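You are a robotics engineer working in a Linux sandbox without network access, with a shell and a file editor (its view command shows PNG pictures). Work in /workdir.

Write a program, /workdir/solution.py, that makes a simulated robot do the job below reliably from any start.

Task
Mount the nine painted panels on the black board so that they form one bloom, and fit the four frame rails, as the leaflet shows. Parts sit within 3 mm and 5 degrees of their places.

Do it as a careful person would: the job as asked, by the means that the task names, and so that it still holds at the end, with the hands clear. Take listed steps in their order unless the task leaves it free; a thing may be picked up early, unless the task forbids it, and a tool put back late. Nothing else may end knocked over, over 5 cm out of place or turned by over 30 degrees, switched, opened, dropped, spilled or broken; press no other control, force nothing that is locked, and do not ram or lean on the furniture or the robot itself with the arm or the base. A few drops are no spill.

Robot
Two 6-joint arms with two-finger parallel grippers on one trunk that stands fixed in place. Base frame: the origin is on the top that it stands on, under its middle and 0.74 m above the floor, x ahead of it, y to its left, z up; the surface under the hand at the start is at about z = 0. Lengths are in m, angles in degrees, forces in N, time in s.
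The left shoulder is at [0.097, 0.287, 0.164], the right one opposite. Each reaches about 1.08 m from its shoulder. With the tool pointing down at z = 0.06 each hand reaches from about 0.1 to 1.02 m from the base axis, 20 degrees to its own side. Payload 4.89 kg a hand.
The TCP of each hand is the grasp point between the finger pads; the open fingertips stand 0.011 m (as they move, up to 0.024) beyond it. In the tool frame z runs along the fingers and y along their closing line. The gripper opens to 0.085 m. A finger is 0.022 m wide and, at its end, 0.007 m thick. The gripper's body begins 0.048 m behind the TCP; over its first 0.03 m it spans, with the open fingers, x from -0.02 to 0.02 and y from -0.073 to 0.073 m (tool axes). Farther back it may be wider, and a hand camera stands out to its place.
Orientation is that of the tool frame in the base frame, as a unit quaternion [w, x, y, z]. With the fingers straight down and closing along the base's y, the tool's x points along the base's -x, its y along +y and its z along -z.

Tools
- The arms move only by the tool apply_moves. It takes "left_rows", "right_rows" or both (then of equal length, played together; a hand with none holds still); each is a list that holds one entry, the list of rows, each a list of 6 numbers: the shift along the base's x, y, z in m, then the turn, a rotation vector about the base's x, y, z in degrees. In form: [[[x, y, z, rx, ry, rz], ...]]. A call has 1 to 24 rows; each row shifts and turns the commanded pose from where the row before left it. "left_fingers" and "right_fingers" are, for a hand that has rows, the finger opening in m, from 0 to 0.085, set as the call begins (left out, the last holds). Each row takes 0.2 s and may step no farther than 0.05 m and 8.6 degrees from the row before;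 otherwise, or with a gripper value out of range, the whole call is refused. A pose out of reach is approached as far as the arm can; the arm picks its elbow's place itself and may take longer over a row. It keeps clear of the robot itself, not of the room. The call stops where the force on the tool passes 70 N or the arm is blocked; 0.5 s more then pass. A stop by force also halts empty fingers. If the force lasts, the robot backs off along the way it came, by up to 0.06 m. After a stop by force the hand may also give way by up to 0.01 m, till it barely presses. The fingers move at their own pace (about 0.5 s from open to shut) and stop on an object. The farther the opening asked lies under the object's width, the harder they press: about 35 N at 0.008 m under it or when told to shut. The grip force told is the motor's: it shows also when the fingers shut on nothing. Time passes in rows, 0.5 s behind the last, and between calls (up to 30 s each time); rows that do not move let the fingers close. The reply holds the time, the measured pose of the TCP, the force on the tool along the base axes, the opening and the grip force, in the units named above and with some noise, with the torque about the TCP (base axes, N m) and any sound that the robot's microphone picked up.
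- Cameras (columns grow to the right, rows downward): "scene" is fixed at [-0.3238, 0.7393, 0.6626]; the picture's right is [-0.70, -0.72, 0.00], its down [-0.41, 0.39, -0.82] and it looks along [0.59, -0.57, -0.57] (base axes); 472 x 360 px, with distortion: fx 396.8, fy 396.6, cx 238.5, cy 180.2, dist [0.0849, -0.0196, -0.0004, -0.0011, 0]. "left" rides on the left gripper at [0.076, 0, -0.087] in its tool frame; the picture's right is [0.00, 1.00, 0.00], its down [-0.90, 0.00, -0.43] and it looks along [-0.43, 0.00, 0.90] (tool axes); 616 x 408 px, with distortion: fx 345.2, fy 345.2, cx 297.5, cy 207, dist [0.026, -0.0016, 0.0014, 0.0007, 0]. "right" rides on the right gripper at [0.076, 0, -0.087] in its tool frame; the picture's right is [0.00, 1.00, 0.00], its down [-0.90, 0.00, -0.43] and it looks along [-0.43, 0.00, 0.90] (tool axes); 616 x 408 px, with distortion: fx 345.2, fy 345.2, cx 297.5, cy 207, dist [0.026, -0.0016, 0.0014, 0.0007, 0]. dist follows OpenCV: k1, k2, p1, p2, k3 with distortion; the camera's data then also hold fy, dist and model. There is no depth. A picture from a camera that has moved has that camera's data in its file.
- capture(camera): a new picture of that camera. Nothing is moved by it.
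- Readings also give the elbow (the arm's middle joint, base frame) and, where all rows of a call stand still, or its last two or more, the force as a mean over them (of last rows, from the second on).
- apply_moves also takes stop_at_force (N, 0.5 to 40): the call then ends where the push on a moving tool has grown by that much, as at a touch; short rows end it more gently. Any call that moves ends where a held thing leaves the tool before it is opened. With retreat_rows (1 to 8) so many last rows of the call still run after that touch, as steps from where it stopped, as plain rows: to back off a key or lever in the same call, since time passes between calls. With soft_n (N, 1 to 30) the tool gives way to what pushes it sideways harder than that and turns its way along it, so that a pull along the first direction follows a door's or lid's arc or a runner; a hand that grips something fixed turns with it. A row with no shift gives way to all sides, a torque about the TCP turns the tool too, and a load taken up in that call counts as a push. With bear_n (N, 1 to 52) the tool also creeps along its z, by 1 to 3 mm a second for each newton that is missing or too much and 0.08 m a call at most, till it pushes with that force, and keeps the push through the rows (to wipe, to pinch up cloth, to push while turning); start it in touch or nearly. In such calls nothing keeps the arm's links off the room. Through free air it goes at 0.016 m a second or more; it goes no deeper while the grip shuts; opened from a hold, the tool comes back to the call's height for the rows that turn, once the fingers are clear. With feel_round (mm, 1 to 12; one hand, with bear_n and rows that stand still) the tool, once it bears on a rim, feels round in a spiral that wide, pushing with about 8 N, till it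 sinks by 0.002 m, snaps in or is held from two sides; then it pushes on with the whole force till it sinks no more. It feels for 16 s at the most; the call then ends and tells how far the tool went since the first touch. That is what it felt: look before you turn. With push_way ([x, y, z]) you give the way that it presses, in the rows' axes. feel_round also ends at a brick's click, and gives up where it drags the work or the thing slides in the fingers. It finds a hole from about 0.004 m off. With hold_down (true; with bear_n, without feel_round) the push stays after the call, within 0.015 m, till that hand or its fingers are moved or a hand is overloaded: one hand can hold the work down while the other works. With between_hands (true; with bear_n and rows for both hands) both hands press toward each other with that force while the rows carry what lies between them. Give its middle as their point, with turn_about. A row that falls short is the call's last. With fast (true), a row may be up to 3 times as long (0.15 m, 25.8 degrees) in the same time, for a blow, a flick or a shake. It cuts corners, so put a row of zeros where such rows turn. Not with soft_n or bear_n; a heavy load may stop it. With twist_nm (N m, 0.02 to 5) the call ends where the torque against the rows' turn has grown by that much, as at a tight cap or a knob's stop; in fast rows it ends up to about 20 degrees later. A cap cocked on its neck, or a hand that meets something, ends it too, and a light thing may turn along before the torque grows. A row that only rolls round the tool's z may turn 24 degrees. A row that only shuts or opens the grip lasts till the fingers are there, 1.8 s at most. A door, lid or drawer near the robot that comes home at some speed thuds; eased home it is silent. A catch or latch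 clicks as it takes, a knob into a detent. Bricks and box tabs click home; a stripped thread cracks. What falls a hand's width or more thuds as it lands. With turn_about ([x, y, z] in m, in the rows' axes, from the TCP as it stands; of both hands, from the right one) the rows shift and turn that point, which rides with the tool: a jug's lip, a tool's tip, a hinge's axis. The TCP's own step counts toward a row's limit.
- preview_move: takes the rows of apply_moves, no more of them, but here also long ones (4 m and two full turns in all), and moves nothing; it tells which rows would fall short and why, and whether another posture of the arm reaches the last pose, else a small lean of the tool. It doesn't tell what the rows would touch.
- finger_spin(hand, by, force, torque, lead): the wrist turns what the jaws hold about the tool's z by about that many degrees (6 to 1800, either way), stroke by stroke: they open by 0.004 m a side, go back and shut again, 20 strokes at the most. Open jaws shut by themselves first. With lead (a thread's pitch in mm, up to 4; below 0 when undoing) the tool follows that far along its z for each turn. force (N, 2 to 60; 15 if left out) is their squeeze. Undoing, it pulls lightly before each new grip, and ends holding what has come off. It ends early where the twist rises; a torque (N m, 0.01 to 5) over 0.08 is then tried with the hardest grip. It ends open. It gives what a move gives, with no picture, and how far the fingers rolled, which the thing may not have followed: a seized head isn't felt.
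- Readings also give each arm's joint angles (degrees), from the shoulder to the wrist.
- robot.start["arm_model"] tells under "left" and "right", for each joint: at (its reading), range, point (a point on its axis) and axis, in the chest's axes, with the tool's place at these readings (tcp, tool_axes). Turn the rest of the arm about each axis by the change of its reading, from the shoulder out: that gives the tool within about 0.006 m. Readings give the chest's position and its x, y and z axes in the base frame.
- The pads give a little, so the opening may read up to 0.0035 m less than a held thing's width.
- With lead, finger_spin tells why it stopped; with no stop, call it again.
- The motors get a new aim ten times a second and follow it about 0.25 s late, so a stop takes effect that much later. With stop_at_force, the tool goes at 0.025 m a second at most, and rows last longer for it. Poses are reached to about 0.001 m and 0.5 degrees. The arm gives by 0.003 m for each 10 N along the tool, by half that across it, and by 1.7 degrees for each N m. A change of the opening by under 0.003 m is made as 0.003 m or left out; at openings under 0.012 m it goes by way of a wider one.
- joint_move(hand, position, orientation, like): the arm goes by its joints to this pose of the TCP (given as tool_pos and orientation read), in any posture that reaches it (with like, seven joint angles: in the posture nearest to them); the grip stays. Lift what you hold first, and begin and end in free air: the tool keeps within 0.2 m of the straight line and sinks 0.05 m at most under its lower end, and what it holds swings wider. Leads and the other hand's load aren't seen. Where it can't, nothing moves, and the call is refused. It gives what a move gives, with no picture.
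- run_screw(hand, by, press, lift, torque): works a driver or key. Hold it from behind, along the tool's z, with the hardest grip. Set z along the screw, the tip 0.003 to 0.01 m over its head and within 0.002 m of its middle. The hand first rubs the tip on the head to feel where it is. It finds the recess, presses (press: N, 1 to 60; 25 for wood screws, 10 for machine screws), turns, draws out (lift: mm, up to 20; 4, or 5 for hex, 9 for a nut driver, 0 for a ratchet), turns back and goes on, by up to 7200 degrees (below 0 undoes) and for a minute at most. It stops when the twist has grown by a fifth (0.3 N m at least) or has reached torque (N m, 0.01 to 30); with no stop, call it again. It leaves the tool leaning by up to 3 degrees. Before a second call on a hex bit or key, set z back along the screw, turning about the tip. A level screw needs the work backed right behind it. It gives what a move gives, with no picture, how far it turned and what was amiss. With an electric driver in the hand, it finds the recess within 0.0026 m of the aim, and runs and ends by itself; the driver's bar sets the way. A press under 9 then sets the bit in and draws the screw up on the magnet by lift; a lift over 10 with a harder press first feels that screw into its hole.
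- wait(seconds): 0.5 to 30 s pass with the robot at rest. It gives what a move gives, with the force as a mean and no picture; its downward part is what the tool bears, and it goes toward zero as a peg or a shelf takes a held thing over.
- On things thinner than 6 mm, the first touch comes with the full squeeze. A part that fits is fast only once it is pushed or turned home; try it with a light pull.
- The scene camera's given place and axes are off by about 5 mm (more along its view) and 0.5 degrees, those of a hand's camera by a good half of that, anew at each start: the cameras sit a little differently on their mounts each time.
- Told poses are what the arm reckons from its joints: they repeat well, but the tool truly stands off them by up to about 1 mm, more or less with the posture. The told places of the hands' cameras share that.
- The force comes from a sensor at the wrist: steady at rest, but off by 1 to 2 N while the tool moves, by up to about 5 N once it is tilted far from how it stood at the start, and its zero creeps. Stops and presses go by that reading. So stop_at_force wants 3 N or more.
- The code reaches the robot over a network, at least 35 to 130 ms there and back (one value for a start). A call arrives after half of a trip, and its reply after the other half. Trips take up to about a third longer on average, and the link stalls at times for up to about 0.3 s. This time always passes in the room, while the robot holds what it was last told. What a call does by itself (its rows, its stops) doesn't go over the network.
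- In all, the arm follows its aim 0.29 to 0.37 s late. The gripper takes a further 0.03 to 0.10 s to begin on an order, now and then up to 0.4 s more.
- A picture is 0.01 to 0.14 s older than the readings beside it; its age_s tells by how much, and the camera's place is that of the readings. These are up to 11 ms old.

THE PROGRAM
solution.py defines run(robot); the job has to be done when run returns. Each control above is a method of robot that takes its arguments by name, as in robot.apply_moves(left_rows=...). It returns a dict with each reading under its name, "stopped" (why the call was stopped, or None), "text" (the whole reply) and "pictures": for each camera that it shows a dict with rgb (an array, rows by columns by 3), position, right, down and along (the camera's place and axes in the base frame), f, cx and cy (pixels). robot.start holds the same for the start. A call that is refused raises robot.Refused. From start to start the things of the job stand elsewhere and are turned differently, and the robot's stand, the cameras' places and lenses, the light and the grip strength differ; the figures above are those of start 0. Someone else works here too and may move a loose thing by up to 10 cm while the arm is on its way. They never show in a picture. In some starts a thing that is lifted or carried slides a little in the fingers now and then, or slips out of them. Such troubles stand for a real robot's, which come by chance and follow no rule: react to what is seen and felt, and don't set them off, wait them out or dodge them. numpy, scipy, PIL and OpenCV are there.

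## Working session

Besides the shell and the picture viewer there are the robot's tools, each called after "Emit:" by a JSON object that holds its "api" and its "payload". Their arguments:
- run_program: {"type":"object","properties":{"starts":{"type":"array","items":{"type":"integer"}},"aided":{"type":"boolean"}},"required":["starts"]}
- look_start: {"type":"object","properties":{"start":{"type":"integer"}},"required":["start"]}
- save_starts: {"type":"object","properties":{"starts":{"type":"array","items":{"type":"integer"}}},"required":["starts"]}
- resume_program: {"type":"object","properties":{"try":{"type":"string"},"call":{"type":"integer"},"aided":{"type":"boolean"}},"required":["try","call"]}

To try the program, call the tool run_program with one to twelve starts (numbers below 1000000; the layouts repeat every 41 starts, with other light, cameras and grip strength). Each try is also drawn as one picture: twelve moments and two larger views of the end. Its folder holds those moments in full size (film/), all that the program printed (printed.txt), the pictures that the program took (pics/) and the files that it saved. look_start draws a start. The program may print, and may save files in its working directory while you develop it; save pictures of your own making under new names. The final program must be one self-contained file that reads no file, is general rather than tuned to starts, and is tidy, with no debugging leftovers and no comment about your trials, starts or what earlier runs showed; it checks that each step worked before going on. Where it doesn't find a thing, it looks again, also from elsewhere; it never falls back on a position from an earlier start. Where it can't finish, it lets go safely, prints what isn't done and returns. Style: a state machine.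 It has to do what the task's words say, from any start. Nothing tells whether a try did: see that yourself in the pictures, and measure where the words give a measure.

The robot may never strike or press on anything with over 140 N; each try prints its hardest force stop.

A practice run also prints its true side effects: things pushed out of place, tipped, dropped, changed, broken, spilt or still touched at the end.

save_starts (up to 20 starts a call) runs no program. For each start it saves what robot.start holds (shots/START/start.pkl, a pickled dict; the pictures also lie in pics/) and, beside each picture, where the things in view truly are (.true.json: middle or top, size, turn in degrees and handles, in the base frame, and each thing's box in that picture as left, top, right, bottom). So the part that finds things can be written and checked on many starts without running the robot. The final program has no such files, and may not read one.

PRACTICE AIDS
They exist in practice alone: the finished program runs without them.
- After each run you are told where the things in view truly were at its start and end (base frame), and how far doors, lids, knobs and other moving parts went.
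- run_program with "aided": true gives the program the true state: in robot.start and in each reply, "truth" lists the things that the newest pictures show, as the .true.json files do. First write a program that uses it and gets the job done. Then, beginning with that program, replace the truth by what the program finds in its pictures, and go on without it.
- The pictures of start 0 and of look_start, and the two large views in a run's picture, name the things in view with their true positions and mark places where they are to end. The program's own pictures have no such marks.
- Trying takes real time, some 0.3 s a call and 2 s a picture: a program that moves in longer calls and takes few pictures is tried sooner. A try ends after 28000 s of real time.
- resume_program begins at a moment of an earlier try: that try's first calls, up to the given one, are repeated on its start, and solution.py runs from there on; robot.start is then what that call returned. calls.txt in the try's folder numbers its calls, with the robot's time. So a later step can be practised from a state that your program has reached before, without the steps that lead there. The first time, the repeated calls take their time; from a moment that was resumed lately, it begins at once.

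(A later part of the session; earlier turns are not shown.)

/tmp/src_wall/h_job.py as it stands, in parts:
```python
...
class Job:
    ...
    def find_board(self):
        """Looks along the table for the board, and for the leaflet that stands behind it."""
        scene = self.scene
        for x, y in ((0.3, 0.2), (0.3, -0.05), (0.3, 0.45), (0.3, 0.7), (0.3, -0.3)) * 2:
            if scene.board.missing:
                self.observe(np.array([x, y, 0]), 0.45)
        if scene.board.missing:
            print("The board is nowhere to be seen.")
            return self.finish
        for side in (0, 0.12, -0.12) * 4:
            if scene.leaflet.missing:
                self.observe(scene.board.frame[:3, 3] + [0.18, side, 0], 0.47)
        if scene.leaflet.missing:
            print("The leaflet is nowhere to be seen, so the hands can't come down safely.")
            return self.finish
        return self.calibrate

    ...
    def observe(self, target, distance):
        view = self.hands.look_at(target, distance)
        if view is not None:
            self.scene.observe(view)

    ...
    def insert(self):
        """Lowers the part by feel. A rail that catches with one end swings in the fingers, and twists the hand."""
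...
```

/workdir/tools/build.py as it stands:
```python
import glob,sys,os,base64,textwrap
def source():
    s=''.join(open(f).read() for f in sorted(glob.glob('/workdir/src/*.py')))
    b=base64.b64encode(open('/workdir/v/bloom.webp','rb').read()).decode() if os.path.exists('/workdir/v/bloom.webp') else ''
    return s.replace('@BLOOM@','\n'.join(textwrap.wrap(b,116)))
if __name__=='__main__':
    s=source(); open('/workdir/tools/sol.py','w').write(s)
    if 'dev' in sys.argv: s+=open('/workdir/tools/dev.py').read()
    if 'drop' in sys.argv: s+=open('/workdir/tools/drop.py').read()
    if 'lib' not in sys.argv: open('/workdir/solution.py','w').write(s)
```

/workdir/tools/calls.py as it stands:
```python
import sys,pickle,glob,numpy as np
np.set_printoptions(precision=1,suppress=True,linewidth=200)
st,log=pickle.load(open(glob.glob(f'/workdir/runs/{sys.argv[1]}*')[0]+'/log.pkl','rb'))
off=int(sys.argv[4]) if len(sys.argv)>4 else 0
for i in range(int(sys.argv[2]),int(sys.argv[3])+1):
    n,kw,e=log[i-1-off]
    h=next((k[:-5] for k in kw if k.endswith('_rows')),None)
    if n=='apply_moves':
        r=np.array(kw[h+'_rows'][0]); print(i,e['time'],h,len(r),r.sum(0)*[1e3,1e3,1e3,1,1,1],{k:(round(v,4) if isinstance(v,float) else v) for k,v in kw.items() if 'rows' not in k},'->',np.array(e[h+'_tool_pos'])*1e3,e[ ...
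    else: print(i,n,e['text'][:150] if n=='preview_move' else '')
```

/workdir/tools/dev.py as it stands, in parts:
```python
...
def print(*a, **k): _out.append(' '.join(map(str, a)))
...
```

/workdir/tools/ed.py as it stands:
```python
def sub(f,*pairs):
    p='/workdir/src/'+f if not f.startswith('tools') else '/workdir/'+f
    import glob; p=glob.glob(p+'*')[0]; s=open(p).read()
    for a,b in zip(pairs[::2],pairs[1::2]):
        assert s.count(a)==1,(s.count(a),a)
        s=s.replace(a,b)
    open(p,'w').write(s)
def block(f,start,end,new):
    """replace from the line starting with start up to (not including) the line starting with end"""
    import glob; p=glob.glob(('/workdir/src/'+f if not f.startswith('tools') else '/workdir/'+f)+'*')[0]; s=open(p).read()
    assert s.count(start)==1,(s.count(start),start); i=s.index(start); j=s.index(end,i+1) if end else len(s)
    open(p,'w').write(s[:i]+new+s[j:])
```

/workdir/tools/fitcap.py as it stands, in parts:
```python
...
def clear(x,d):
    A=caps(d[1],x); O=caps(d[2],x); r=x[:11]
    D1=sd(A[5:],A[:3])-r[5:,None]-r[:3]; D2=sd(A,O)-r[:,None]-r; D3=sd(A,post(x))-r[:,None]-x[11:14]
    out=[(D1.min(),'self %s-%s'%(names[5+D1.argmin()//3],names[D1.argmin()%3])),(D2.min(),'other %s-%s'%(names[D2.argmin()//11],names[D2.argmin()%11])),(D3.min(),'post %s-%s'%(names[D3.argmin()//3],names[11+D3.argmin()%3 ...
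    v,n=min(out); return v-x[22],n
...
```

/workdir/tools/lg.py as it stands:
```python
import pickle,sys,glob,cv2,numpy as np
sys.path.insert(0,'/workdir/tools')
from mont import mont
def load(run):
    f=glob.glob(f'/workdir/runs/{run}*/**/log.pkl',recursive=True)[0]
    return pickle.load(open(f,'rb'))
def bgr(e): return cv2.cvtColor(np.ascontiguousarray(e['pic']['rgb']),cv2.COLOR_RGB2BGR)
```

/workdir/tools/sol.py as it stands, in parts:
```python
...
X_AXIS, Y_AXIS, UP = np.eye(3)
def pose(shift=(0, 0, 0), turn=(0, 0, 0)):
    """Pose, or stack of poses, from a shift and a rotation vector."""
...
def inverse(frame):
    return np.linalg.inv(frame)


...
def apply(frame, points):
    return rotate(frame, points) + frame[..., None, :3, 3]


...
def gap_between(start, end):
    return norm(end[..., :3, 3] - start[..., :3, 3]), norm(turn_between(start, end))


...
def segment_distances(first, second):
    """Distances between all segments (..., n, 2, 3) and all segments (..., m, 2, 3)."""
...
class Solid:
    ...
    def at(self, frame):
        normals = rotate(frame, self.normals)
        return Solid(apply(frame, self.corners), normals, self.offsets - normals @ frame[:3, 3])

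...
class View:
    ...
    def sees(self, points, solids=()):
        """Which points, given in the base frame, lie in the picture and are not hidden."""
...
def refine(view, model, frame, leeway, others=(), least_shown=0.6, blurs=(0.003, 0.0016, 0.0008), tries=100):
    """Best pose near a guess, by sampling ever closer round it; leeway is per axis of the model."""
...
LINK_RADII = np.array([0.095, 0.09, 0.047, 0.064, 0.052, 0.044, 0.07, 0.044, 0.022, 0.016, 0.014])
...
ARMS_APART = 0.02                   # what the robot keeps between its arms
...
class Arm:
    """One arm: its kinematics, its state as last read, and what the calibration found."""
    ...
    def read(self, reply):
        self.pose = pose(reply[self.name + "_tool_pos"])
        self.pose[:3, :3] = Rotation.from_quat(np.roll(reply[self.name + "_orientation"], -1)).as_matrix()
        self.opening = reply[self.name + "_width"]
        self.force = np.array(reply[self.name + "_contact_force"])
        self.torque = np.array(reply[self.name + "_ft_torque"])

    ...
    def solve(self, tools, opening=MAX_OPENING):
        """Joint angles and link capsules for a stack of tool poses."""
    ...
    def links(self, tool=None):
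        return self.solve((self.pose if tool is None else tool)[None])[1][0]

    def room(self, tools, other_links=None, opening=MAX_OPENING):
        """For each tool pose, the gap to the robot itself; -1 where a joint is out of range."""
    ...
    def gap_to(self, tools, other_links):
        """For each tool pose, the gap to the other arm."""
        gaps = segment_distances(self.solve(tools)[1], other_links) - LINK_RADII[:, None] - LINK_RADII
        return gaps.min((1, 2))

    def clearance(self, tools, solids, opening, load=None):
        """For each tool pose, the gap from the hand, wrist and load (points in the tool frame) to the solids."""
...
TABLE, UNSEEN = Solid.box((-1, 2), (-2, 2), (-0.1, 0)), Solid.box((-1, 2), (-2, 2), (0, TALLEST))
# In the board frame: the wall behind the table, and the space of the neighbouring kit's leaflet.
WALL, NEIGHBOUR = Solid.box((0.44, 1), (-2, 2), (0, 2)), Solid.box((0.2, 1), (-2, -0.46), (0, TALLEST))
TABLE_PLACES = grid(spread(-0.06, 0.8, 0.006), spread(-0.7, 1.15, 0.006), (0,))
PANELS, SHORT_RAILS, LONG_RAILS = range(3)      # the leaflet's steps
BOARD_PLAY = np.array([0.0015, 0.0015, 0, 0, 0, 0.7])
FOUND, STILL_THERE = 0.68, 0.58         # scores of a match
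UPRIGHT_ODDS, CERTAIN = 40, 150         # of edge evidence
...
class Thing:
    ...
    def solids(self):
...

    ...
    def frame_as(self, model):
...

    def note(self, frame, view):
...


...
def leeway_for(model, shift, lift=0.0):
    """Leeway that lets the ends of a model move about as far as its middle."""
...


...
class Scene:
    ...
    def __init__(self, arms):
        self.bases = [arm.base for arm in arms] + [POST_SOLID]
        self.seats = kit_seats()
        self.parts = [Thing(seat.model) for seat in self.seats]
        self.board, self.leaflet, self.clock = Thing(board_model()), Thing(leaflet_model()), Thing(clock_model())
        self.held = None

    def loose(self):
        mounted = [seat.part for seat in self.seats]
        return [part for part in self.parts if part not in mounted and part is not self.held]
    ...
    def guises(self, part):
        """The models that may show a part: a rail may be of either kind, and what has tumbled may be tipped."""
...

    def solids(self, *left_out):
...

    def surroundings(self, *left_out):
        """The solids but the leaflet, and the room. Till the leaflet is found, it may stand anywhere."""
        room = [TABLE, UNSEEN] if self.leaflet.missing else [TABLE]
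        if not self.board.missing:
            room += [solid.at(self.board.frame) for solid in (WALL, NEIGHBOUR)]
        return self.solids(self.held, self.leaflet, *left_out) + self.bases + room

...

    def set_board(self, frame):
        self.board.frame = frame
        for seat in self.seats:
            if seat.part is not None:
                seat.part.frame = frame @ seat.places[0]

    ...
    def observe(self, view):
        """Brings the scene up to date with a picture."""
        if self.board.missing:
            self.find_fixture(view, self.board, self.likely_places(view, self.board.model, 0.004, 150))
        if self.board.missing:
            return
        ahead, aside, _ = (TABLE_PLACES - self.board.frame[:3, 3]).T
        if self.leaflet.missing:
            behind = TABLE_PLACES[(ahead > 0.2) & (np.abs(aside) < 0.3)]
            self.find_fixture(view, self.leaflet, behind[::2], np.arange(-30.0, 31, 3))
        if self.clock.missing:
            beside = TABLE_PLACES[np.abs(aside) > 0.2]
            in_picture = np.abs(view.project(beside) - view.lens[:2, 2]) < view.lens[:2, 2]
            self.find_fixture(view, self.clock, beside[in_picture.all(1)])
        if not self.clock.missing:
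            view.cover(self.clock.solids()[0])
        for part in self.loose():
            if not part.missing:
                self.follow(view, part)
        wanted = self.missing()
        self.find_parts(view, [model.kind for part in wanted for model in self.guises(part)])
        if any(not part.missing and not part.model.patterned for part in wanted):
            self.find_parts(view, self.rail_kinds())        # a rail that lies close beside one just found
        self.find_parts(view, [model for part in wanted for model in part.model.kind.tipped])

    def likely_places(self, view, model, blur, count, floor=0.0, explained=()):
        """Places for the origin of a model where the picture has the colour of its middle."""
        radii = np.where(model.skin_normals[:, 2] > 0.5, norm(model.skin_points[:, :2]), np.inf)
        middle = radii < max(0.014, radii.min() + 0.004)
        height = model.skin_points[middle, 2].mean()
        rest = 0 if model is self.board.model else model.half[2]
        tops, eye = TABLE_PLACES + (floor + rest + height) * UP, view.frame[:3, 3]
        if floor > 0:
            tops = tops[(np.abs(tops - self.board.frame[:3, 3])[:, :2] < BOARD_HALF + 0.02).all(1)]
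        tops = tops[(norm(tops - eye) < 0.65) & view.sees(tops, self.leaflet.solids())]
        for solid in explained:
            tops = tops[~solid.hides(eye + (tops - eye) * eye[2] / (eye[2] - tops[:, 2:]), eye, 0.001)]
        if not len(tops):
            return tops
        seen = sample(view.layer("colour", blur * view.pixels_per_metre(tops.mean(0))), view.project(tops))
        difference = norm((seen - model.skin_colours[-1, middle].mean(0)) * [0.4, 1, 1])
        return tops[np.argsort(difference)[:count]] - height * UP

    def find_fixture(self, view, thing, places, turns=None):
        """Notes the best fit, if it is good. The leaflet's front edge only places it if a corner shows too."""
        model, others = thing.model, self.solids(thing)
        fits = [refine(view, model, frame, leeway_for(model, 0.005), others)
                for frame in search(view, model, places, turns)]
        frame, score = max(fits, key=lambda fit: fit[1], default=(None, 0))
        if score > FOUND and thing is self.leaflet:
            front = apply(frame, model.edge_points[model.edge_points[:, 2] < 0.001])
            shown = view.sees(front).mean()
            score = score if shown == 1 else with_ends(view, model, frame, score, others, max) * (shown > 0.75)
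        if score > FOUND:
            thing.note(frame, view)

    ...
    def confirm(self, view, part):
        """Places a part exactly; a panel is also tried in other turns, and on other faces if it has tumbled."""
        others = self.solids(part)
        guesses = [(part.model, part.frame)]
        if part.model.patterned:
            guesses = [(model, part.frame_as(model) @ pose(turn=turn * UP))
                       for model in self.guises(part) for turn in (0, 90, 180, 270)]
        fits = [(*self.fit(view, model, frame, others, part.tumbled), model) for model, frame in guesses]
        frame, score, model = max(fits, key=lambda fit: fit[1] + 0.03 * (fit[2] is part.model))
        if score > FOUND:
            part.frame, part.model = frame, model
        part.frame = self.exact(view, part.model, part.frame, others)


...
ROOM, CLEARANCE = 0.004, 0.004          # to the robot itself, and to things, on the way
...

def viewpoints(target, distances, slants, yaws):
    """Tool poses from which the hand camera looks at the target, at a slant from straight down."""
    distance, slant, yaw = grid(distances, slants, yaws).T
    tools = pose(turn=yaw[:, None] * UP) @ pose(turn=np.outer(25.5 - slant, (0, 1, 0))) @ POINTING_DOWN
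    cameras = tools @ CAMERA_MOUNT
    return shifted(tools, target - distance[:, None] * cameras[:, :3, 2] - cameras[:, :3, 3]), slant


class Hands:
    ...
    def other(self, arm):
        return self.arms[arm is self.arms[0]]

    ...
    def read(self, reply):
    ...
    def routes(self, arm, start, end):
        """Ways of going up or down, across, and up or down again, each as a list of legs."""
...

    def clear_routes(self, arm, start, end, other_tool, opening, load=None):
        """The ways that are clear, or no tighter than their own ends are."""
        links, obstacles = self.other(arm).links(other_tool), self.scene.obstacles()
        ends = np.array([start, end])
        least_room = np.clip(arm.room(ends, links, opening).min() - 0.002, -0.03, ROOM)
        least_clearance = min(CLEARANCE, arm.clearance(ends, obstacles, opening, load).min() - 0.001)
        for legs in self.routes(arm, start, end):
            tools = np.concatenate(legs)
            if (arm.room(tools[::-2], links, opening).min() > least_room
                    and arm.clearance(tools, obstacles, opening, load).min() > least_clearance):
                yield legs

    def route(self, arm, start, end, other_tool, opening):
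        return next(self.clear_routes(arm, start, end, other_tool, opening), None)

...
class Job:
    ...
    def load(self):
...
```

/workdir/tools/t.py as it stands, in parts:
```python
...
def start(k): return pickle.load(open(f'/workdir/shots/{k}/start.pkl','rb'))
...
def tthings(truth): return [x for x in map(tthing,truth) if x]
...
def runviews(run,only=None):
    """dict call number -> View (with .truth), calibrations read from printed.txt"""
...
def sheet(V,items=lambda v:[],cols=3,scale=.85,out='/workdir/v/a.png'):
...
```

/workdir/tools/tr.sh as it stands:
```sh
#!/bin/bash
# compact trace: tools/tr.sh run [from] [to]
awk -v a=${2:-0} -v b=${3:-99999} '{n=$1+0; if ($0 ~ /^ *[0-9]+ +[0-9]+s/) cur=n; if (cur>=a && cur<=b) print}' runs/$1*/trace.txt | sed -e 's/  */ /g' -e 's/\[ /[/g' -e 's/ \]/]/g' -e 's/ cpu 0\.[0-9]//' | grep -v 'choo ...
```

```bash
cd /workdir; W=230 bash tools/tr.sh 032_start459 0 110; python3 tools/calls.py 032_start459 1 30 | grep -v preview | cut -c1-200
```

```text
 2 30s cpu18.5 find_board>calibrate missing panel 2,panel 5,panel 8,panel 9,short rail leaflet [array([-0. , -1.8])]
 14 69s cpu15.7 calibrate>survey missing panel 5,panel 8,panel 9,short rail
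 left [-0.478 -2.573 2.093] [-0.356 0.391 0.273] [323.315 532.267 -0.] [-0. 0. -90.158]
 right [1.27 -0.607 -1.29] [-0.033 0.054 -0.167] none
 STOP 43 stopped in row 9 (left hand): the force on the tool passed its limit at 90 N (the readings are from after the stop) (hand on the other arm); the commanded pose 
survey: the left arm did not get through: stopped in row 9 (left hand): the force on the tool passed its limit at 90 N (the readings are from after the stop) (hand on the other arm); the commanded pose is now the measured one
 43 97s recover>let_go 
 43 97s let_go>choose 
 43 97s choose>seek panel 5 try 0
 43 142s cpu 7.3 seek>choose missing panel 9,short rail | panel 5 [0.142 0.775 0.009] yaw 148 err [1.4 2.1 0.] -0.4 tilt 0.0/0 | l[191, 408] l[178, 191] s[868, 718] s[]
 65 142s choose>seek panel 9 try 0
 65 171s cpu 6.7 seek>choose missing short rail | panel 9 [0.13 0.688 0.009] yaw 130 err [-0.8 -0.1 -0.] 0.4 tilt 0.0/0 | l[191, 408] l[178, 191] s[868, 718] s[]
 85 171s choose>seek left short rail try 0
 85 223s cpu15.2 seek>choose missing | short rail [0.29 0.359 0.011] yaw 2 err [0.5 1.5 -0.] -0.3 tilt 0.0/0 | l[191, 408] l[178, 191] s[1379, 1097] s[392, 271]
 105 223s plan>approach left panel 7 at [0.448 0.721 0.009] w 0.038 tilt 0 cost 0.0 open 0.060 out 0.000 rel 0.0 SEAT
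 105 237s approach>grasp err [0.2 -0.7 -0.3] -0.4 tilt 0.0/0
1 1.8 left 5 [ 0.  0. 75.  0.  0.  0.] {'left_fingers': 0.085} -> [350.1 896.4 324.6] [0.0, 0.0, 1.0, 0.0] F [0.2, 0.0, 0.3] T [-0.01, 0.03, -0.01] w 0.0851 0.1  []
2 3.2 right 3 [0. 0. 0. 0. 0. 0.] {'right_fingers': 0.085} -> [386.8  35.2 330.2] [0.0, 0.001, 1.0, -0.001] F [0.0, 0.1, 0.1] T [-0.01, 0.01, -0.01] w 0.0851 0.0  []
4 6.0 right 9 [-55.7 164.8   8.6  -0.2  25.5   0.2] {'right_fingers': 0.085} -> [331.1 199.9 339. ] [-0.221, 0.001, 0.975, 0.001] F [1.4, 0.2, 0.0] T [-0.01, 0.16, 0.02] w 0.0851 0.1  []
5 wait 
6 capture 
8 19.3 left 15 [ 181.3 -365.1   34.2   -0.2   25.5    0. ] {'left_fingers': 0.085} -> [531.7 531.2 359.4] [-0.221, -0.001, 0.975, 0.0] F [0.1, 0.7, -0.5] T [-0.09, 0.05, 0.03] w 0.0851 0.0  []
9 wait 
10 capture 
12 28.8 left 7 [ -4.4 135.5   0.   -0.2  -0.2  29.9] {'left_fingers': 0.085} -> [526.5 667.6 359. ] [-0.211, -0.25, 0.943, -0.057] F [0.9, 0.9, -0.5] T [-0.13, 0.12, -0.01] w 0.0851 0.0  []
13 wait 
14 capture 
16 40.6 left 24 [-260.8 -168.1 -256.6   -5.5  -32.3  -86.5] {'left_fingers': 0.085} -> [266.1 498.5 102.2] [-0.001, 0.499, 0.866, 0.001] F [0.2, 0.1, 0.9] T [-0.01, 0.03, 0.0] w 0.0851 0.2  []
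17 41.6 left 1 [0. 0. 0. 0. 0. 0.] {'left_fingers': 0.085} -> [266.1 498.6 102.2] [-0.001, 0.499, 0.866, 0.001] F [0.1, 0.1, 0.8] T [-0.01, 0.02, 0.0] w 0.0851 0.1  []
18 wait 
19 capture 
21 46.3 left 10 [68.9 93.4 63.5 -0.1 -0.1 29.9] {'left_fingers': 0.085} -> [335.2 592.9 166.1] [-0.002, 0.256, 0.967, 0.0] F [0.3, -0.2, 0.0] T [0.03, 0.05, -0.03] w 0.0851 0.0  []
22 wait 
23 capture 
25 52.4 left 18 [-70.3 -31.  -63.6   0.1  -0.3  89.7] {'left_fingers': 0.085} -> [264.7 561.9 102.2] [0.001, -0.498, 0.867, 0.002] F [0.2, 0.2, 0.8] T [-0.03, 0.03, 0.0] w 0.0851 0.0  []
26 wait 
27 capture 
29 56.6 left 9 [  86.  -104.9   63.4   -0.3   -0.     0.3] {'left_fingers': 0.085} -> [351.1 456.8 165.8] [-0.001, -0.499, 0.866, 0.0] F [0.5, 0.5, -0.4] T [-0.07, 0.07, -0.01] w 0.0851 0.1  []
30 wait 
```

View /workdir/runs/032_start459/film.png

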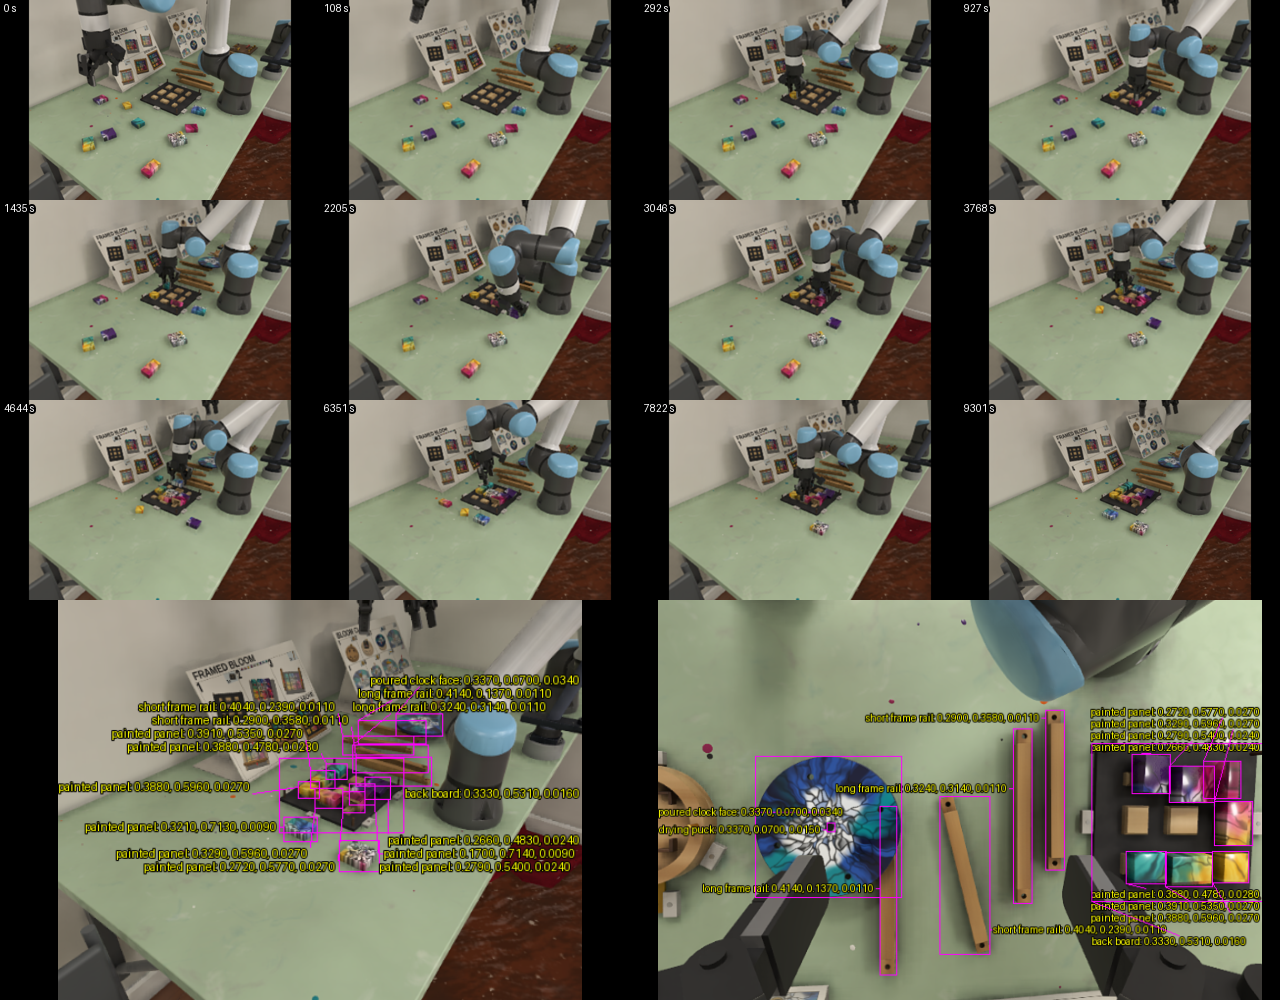

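```bash
cd /workdir/tools; python3 calls.py 032_start459 30 48 | grep -v wait | cut -c1-200; cat > x.py <<'E'
from t import *
st,log=pickle.load(open('/workdir/runs/032_start459/log.pkl','rb'))
prev=[e for n,k,e in log[:42] if "left_tool_pos" in e][-1]
e=log[42][2]; print({k:v for k,v in e.items() if k not in('truth','text','pictures')})
a=Arm('left',st); a.read(prev); o=Arm('right',st); o.read(prev); p=a.pose.copy(); P=[p]
print('right',o.pose[:3,3],prev['right_joint angles'],o.solve(o.pose[None])[0],'left',prev['left_joint angles'])
for r in log[42][1]['left_rows'][0]:
    q=p[:3,3]+r[:3]; p=pose(turn=r[3:])@p; p[:3,3]=q; P.append(p)
P=np.array(P); a.read(e)
print(np.c_[P[:,:3,3],a.solve(P)[0],a.room(P),a.room(P,o.links()),a.gap_to(P,o.links()),*gap_between(P,a.pose)])
print((segment_distances(a.links(),o.links())-LINK_RADII[:,None]-LINK_RADII).round(3))
V=runviews('032_start459',range(1,15))
sheet(V.values(),lambda v:[x for x in tthings(v.truth) if x[0] is BOARD],2,1.0)
E
python3 x.py
```

```text
31 capture 
32 preview_move every row is in reach
33 63.5 left 22 [-71.2 113.7 -63.3   0.2  -0.  120.1] {'left_fingers': 0.085} -> [279.7 570.2 102.5] [-0.003, 1.0, 0.003, 0.0] F [0.8, -0.3, 0.6] T [0.05, 0.11, -0.01] w 0.0851 0.1  []
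35 capture 
36 preview_move every row is in reach
37 67.7 left 9 [131.3 -78.4  63.1  -0.3   0.   -0.2] {'left_fingers': 0.085} -> [411.6 491.5 165. ] [0.002, 1.0, -0.002, -0.001] F [0.3, 0.5, -0.2] T [-0.08, 0.04, 0.0] w 0.0851 0.0  []
39 capture 
40 preview_move every row is in reach
41 89.1 left 24 [-35.  -76.  255.    6.1  -7.8 -96.6] {'left_fingers': 0.085} -> [376.2 416.7 420.1] [0.047, -0.661, 0.748, -0.043] F [0.8, 0.2, 0.3] T [-0.02, 0.13, 0.01] w 0.0851 0.0  []
42 94.7 left 24 [ -53.3 -115.8    0.    36.8  -11.9 -156. ] {'left_fingers': 0.085} -> [323.6 301.3 420. ] [0.126, 0.617, 0.77, 0.102] F [0.1, -0.1, 0.4] T [0.04, 0.05, -0.01] w 0.0851 0.0  []
43 97.0 left 22 [ -31.1  -67.5 -171.2   38.8   -6.6  -94.7] {'left_fingers': 0.085} -> [316.  281.6 432.5] [0.093, 0.858, 0.465, 0.197] F [0.9, -0.8, 0.4] T [0.14, 0.14, 0.05] w 0.0851 0.3 stopped in 
44 preview_move every row is in reach
45 102.8 left 24 [148.6 248.2   0.  -55.  -12.9 158. ] {'left_fingers': 0.085} -> [464.8 530.2 433.4] [0.197, -0.379, 0.904, 0.019] F [0.5, -1.7, 1.0] T [0.21, 0.11, 0.11] w 0.0851 0.1  []
46 108.3 left 24 [-129.9  368.7    0.   -40.   -43.4  165.8] {'left_fingers': 0.085} -> [334.9 898.7 433.3] [-0.131, 0.905, 0.366, 0.174] F [0.6, -2.0, 0.6] T [0.24, 0.1, 0.09] w 0.0851 0.0  []
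47 111.5 left 12 [ -27.    26.8 -266.7   -2.5   -5.    13.7] {'left_fingers': 0.085} -> [308.2 925.2 167.4] [-0.116, 0.849, 0.48, 0.186] F [1.1, -1.9, 1.7] T [0.14, 0.18, 0.12] w 0.0851 0.2  []
48 112.8 left 3 [-0.5  0.1 -1.6 -0.4 -1.   0.8] {} -> [307.5 926.3 165.4] [-0.11, 0.846, 0.485, 0.191] F [-0.1, -1.8, 1.0] T [0.18, 0.01, 0.04] w 0.0851 0.1  []
{'stopped': 'stopped in row 9 (left hand): the force on the tool passed its limit at 90 N (the readings are from after the stop) (hand on the other arm); the commanded pose is now the measured one', 'time': 97.0, 'left_tool_pos': [0.316, 0.2816, 0.4325], 'left_orientation': [0.093, 0.858, 0.465, 0.197], 'left_contact_force': [0.9, -0.8, 0.4], 'left_ft_torque': [0.14, 0.14, 0.05], 'left_width': 0.0851, 'left_grasp_force': 0.3, 'left_joint angles': [3.9, -43.9, 0.0, 113.1, 94.2, 93.0, -119.9], 'left_elbow': [-0.2341, 0.433, 0.47], 'right_tool_pos': [0.3226, 0.1887, 0.3428], 'right_orientation': [-0.19, -0.02, 0.98, 0.05], 'right_contact_force': [1.4, 0.4, 2.2], 'right_ft_torque': [-0.09, 0.11, 0.05], 'right_width': 0.0851, 'right_grasp_force': 0.0, 'right_joint angles': [47.6, 25.6, 0.0, 58.8, 72.9, 70.3, 43.3], 'right_elbow': [0.179, -0.2791, 0.5468], "left joints allow a turn about the tool's z of": [50.0, -290.0], 'chest position': [-0.0, 0.0004, 0.164], 'chest axes': [[1.0, 0.0004, 0.0], [-0.0004, 1.0, 0.0], [0.0, 0.0, 1.0]], 'stops so far': '1, the hardest at 90 N', 'stopped in row 9 (left hand)': 'the force on the tool passed its limit at 90 N (the readings are from after the stop) (hand on the other arm); the commanded pose is now the measured one'}
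right [0.331 0.2   0.339] [48.1, 32.7, 0.0, 47.6, 62.7, 71.1, 45.3] [[48.112 32.773 47.485 62.665 71.18  45.292]] left [-4.7, -42.3, 0.0, 111.6, 87.9, 88.6, -81.9]
[[   0.324    0.301    0.42    -4.682  -42.197  111.505   87.917   88.595  -81.862    0.168    0.01     0.03     0.025   46.329]
 [   0.321    0.296    0.42    -3.157  -42.369  111.786   88.556   89.09   -87.573    0.166    0.005    0.025    0.02    39.182]
 [   0.319    0.292    0.42    -1.59   -42.51   112.061   89.209   89.622  -93.286    0.165   -0.       0.02     0.016   32.011]
 [   0.317    0.287    0.42     0.019  -42.62   112.328   89.874   90.192  -99.001    0.165   -0.006    0.014    0.014   24.826]
 [   0.315    0.282    0.42     1.666  -42.699  112.587   90.547   90.798 -104.72     0.164   -0.01     0.01     0.013   17.657]
 [   0.312    0.277    0.42     3.348  -42.745  112.837   91.227   91.439 -110.442    0.163   -0.013    0.007    0.014   10.598]
 [   0.31     0.272    0.42     5.062  -42.758  113.077   91.91    92.114 -116.167    0.163   -0.02     0.       0.017    4.38 ]
 [   0.308    0.268    0.42     6.805  -42.739  113.307   92.595   92.822 -121.897    0.163   -0.025   -0.005    0.02     5.777]
 [   0.306    0.263    0.42     8.571  -42.688  113.526   93.277   93.561 -127.63     0.163   -0.028   -0.008    0.025   12.478]
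 [   0.304    0.258    0.42    10.358  -42.605  113.733   93.956   94.327 -133.367    0.163   -0.029   -0.009    0.03    19.667]
 [   0.301    0.253    0.42    12.161  -42.49   113.927   94.627   95.12  -139.109    0.163   -0.028   -0.008    0.034   26.963]
 [   0.299    0.248    0.42    13.976  -42.343  114.109   95.288   95.937 -144.854    0.164   -0.025   -0.005    0.039   34.301]
 [   0.297    0.243    0.42    15.799  -42.166  114.276   95.938   96.775 -150.604    0.164   -0.024   -0.004    0.044   41.658]
 [   0.295    0.239    0.42    17.625  -41.959  114.429   96.573   97.631 -156.357    0.165   -0.022   -0.002    0.05    49.023]
 [   0.293    0.234    0.42    19.451  -41.722  114.568   97.192   98.504 -162.113    0.167   -0.019    0.001    0.055   56.39 ]
 [   0.293    0.234    0.42    19.451  -41.722  114.568   97.192   98.504 -162.113    0.167   -0.019    0.001    0.055   56.39 ]
 [   0.293    0.234    0.401   19.451  -42.51   117.653   99.489   98.504 -162.113    0.167   -0.025   -0.005    0.062   56.39 ]
 [   0.293    0.234    0.363   19.451  -43.8    123.662  104.207   98.504 -162.113    0.167   -0.024   -0.004    0.088   56.39 ]
 [   0.293    0.234    0.325   19.451  -44.651  129.477  109.172   98.504 -162.113    0.167   -0.021   -0.001    0.12    56.39 ]
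 [   0.293    0.234    0.287   19.451  -44.954  135.118  114.509   98.504 -162.113    0.159   -0.024   -0.004    0.155   56.39 ]
 [   0.293    0.234    0.249   19.451  -44.54   140.593  120.399   98.504 -162.113    0.123   -0.028   -0.008    0.191   56.39 ]
 [   0.293    0.234    0.249   19.451  -44.54   140.593  120.399   98.504 -162.113    0.123   -0.028   -0.008    0.191   56.39 ]
 [   0.293    0.234    0.249   19.451  -44.54   140.593  120.399   98.504 -162.113    0.123   -0.028   -0.008    0.191   56.39 ]]
[[0.65  0.568 0.533 0.521 0.553 0.462 0.422 0.312 0.295 0.323 0.259]
 [0.513 0.431 0.41  0.412 0.478 0.418 0.391 0.274 0.272 0.282 0.229]
 [0.56  0.477 0.434 0.423 0.52  0.457 0.431 0.318 0.315 0.324 0.272]
 [0.681 0.571 0.47  0.453 0.594 0.541 0.518 0.512 0.521 0.473 0.514]
 [0.786 0.695 0.48  0.463 0.404 0.279 0.25  0.271 0.279 0.248 0.312]
 [0.694 0.637 0.356 0.339 0.327 0.205 0.181 0.227 0.254 0.192 0.285]
 [0.67  0.615 0.331 0.314 0.234 0.112 0.086 0.139 0.205 0.146 0.251]
 [0.67  0.634 0.368 0.351 0.221 0.102 0.065 0.053 0.072 0.038 0.119]
 [0.683 0.651 0.395 0.378 0.196 0.09  0.038 0.024 0.069 0.042 0.122]
 [0.773 0.738 0.477 0.46  0.278 0.169 0.102 0.112 0.133 0.133 0.186]
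 [0.68  0.651 0.423 0.406 0.222 0.135 0.068 0.008 0.019 0.046 0.074]]
```

View /workdir/v/a.png

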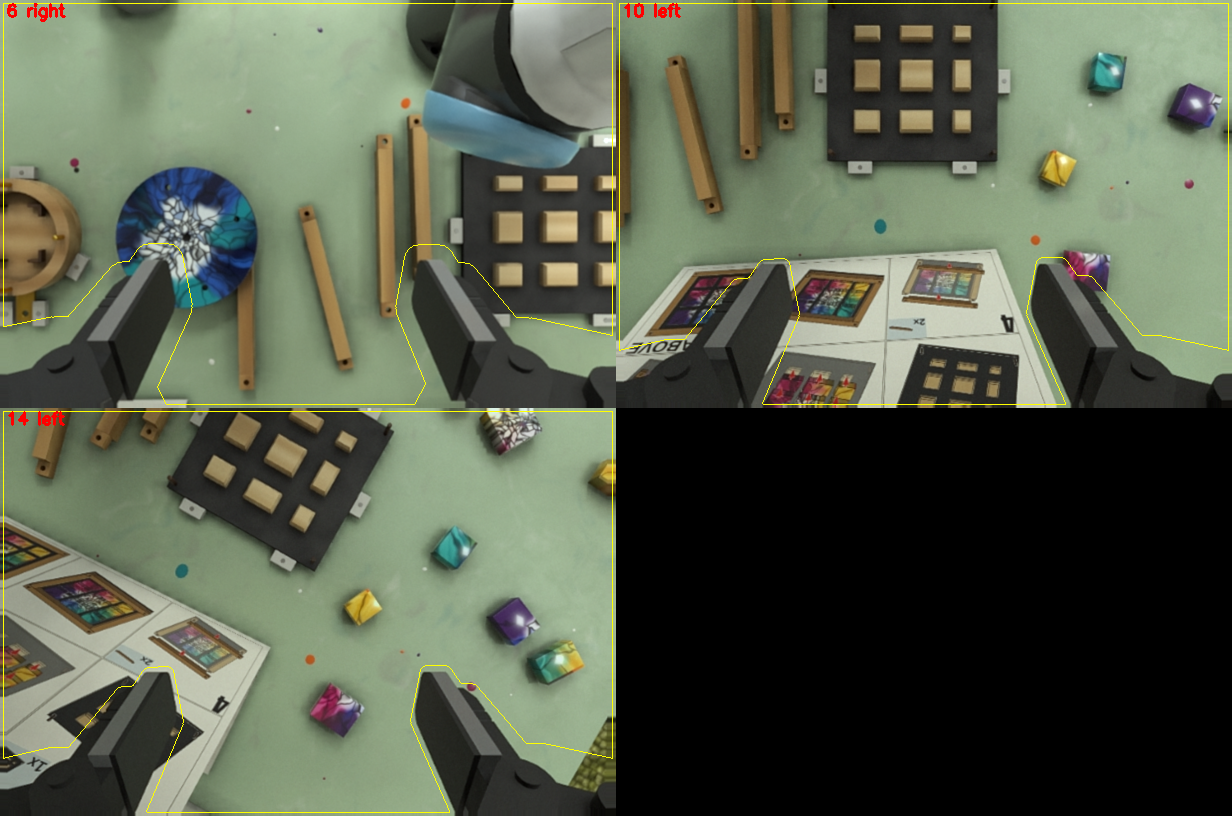

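```bash
cd /workdir/tools; cat > x.py <<'E'
from t import *
for d in sorted(glob.glob('/workdir/runs/032*'))+sorted(glob.glob('/workdir/runs/023*'))[:6]:
    run=d.split('/')[-1]; V=runviews(run,range(1,36)); out=[]
    st,log=pickle.load(open(d+'/log.pkl','rb'))
    B=[f for n,k,e in log[:60] for m,f in tthings(e.get('truth') or []) if m is BOARD][0]
    for n,v in list(V.items())[:5]:
        v.arm.mount=inverse(v.tool)@v.cam
        sh=v.sees(apply(B,BOARD.edge_points)).mean()
        if sh<.3: continue
        s=[refine(v,BOARD,B@pose(turn=t*UP),leeway_for(BOARD,.005,.001))[1] for t in(0,90,180,270)]
        out.append(f'{n}:{sh:.2f} {s[0]:.2f}/{max(s[1:]):.2f}')
    print(run,' | '.join(out),flush=True)
E
OMP_NUM_THREADS=1 python3 x.py
```

```text
032_start434 6:0.87 0.94/0.75 | 10:0.93 0.92/0.69 | 15:0.74 0.89/0.75 | 19:0.75 0.92/0.76 | 23:0.94 0.89/0.73
032_start440 6:0.85 0.93/0.71 | 10:0.92 0.92/0.70 | 15:0.77 0.94/0.72 | 19:0.70 0.93/0.72 | 23:0.93 0.92/0.72
032_start454 6:0.89 0.95/0.74 | 10:0.92 0.93/0.69 | 15:0.94 0.90/0.68 | 19:0.77 0.94/0.72 | 23:0.69 0.93/0.73
032_start455 6:0.80 0.95/0.77 | 10:0.92 0.94/0.69 | 17:0.93 0.90/0.68 | 21:0.74 0.93/0.71 | 25:0.72 0.94/0.72
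032_start456 6:0.84 0.95/0.77 | 10:0.92 0.93/0.69 | 18:0.94 0.91/0.70 | 22:0.76 0.94/0.76 | 27:0.72 0.94/0.74
032_start459 6:0.75 0.84/0.73 | 10:0.96 0.92/0.68 | 14:0.84 0.93/0.74 | 19:0.81 0.94/0.68 | 23:0.96 0.94/0.72
032_start466 6:0.88 0.95/0.72 | 10:0.92 0.93/0.68 | 14:0.58 0.92/0.71 | 18:1.00 0.92/0.70 | 25:0.93 0.89/0.71
032_start486 6:0.86 0.95/0.76 | 10:0.92 0.92/0.70 | 16:0.78 0.90/0.73 | 20:0.70 0.87/0.77 | 24:0.94 0.89/0.73
032_start487 6:0.86 0.91/0.79 | 10:0.92 0.93/0.69 | 17:0.94 0.90/0.70 | 21:0.76 0.94/0.72 | 25:0.72 0.94/0.72
032_start488 6:0.93 0.94/0.72 | 10:0.92 0.94/0.68 | 15:0.77 0.92/0.75 | 19:0.74 0.94/0.74 | 23:0.94 0.91/0.73
032_start489 6:0.87 0.95/0.77 | 10:0.92 0.94/0.71 | 17:0.97 0.91/0.73 | 21:0.76 0.94/0.76 | 25:0.76 0.94/0.72
032_start490 6:0.98 0.95/0.73 | 10:0.92 0.94/0.71 | 17:0.95 0.90/0.71 | 21:0.80 0.94/0.71 | 25:0.69 0.94/0.73
023_start429 6:0.87 0.94/0.71 | 10:0.92 0.92/0.68 | 15:0.78 0.93/0.72 | 19:0.70 0.94/0.72 | 23:0.94 0.91/0.71
023_start430 6:0.82 0.94/0.77 | 10:0.92 0.93/0.69 | 15:0.75 0.94/0.73 | 19:0.77 0.93/0.68 | 23:0.92 0.92/0.71
023_start432 6:0.87 0.95/0.76 | 10:0.92 0.94/0.70 | 17:0.93 0.90/0.66 | 21:0.77 0.93/0.73 | 25:0.70 0.94/0.74
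023_start433 6:0.88 0.94/0.74 | 10:0.91 0.93/0.66 | 16:0.79 0.93/0.76 | 20:0.72 0.92/0.72 | 24:0.95 0.90/0.71
023_start434 6:0.86 0.94/0.76 | 10:0.93 0.92/0.69 | 15:0.73 0.90/0.70 | 19:0.77 0.93/0.74 | 23:0.94 0.89/0.73
023_start435 6:0.80 0.95/0.78 | 10:0.92 0.94/0.68 | 17:0.93 0.90/0.68 | 21:0.76 0.94/0.69 | 25:0.72 0.94/0.73
```

```bash
cd /workdir; cat > /tmp/e.py <<'E'
import sys; sys.path.insert(0,'/workdir/tools')
from ed import *
block('f_motion','    def clear_routes(','    def route(self','''    def clear_routes(self, arm, start, end, other_tool, opening, load=None):
        """The ways that are clear. None ends near the other arm's forearm or hand."""
        links, obstacles = self.other(arm).links(other_tool), self.scene.obstacles()
        if arm.room(end[None], links, opening)[0] < -0.03 or arm.gap_to(end[None], links[4:])[0] < ARMS_APART:
            return
        for legs in self.routes(arm, start, end):
            tools = np.concatenate([start[None], *legs])
            if (is_clear(arm.room(tools, links, opening), ROOM)
                    and is_clear(arm.clearance(tools, obstacles, opening, load), CLEARANCE)):
                yield legs

''')
sub('f_motion','''def viewpoints(''','''def is_clear(gaps, least):
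    """Whether the gaps along a way are wide enough. They may be narrower if they widen away from its ends."""
    widest = np.minimum(np.maximum.accumulate(gaps), np.maximum.accumulate(gaps[::-1])[::-1])
    return (gaps > np.minimum(least, widest - 0.002)).all()


def viewpoints(''')
sub('d_arm','''        """For each tool pose, the gap to the other arm."""
        gaps = segment_distances(self.solve(tools)[1], other_links) - LINK_RADII[:, None] - LINK_RADII
        return gaps.min((1, 2))
''','''        """For each tool pose, the gap to the other arm, or to its last links."""
        radii = LINK_RADII[:, None] + LINK_RADII[-len(other_links):]
        return (segment_distances(self.solve(tools)[1], other_links) - radii).min((1, 2))
''')
sub('e_scene','''# In the board frame: the wall''','''# From the board's middle: the wall''',
'''[solid.at(self.board.frame) for solid in (WALL, NEIGHBOUR)]''','''[solid.at(pose(self.board.frame[:3, 3])) for solid in (WALL, NEIGHBOUR)]''',
'''FOUND, STILL_THERE = 0.68, 0.58         # scores of a match''','''BEYOND_DOUBT, FOUND, STILL_THERE = 0.86, 0.68, 0.58     # scores of a match''',
'''        self.held = None

''','''        self.held = None
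        self.board_score = 0.0

''',
'''    def set_board(self, frame):
        self.board.frame = frame
''','''    def set_board(self, frame):
        self.board.frame, self.board_score = frame, 1.0
''',
'''        if self.board.missing:
            self.find_fixture(view, self.board, self.likely_places(view, self.board.model, 0.004, 150))
        if self.board.missing:
''','''        if self.board_score < BEYOND_DOUBT:
            self.find_board(view)
        if self.board.missing:
''',
'''    def likely_places(''','''    def find_board(self, view):
        """Keeps the best fit so far. The blocks look much alike a quarter turn on, so all four turns are tried."""
        board, found = self.board, Thing(self.board.model)
        self.find_fixture(view, found, self.likely_places(view, board.model, 0.004, 150))
        for frame, turn in itertools.product([thing.frame for thing in (board, found) if not thing.missing], QUARTERS):
            frame, score = refine(view, board.model, frame @ turn, leeway_for(board.model, 0.005))
            if score > max(FOUND, self.board_score):
                board.note(frame, view)
                self.board_score = score

    def likely_places(''',
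'''        model, others = thing.model, self.solids(thing)
        fits = [refine(view, model, frame, leeway_for(model, 0.005), others)''','''        model, others = thing.model, self.solids(thing, self.board)
        fits = [refine(view, model, frame, leeway_for(model, 0.005), others)''',
'''            guesses = [(model, part.frame_as(model) @ pose(turn=turn * UP))
                       for model in self.guises(part) for turn in (0, 90, 180, 270)]
''','''            guesses = [(model, part.frame_as(model) @ turn) for model in self.guises(part) for turn in QUARTERS]
''',
'''PANELS, SHORT_RAILS''' + ', LONG_RAILS = range(3)','''QUARTERS = pose(turn=np.outer((0, 90, 180, 270), UP))
PANELS, SHORT_RAILS, LONG_RAILS = range(3)''')
sub('h_job','''            if scene.board.missing:
                self.observe(np.array([x, y, 0]), 0.45)
''','''            if scene.board_score < BEYOND_DOUBT:
                is_likely = scene.board_score > FOUND and y != 0.45
                self.observe(scene.board.frame[:3, 3] if is_likely else np.array([x, y, 0]), 0.45)
''')
E
python3 /tmp/e.py; grep -n "def find_board" -A18 src/h_job.py
```

```text
55:    def find_board(self):
56-        """Looks along the table for the board, and for the leaflet that stands behind it."""
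57-        scene = self.scene
58-        for x, y in ((0.3, 0.2), (0.3, -0.05), (0.3, 0.45), (0.3, 0.7), (0.3, -0.3)) * 2:
59-            if scene.board_score < BEYOND_DOUBT:
60-                is_likely = scene.board_score > FOUND and y != 0.45
61-                self.observe(scene.board.frame[:3, 3] if is_likely else np.array([x, y, 0]), 0.45)
62-        if scene.board.missing:
63-            print("The board is nowhere to be seen.")
64-            return self.finish
65-        for side in (0, 0.12, -0.12) * 4:
66-            if scene.leaflet.missing:
67-                self.observe(scene.board.frame[:3, 3] + [0.18, side, 0], 0.47)
68-        if scene.leaflet.missing:
69-            print("The leaflet is nowhere to be seen, so the hands can't come down safely.")
70-            return self.finish
71-        return self.calibrate
72-
73-    def calibrate(self):
```

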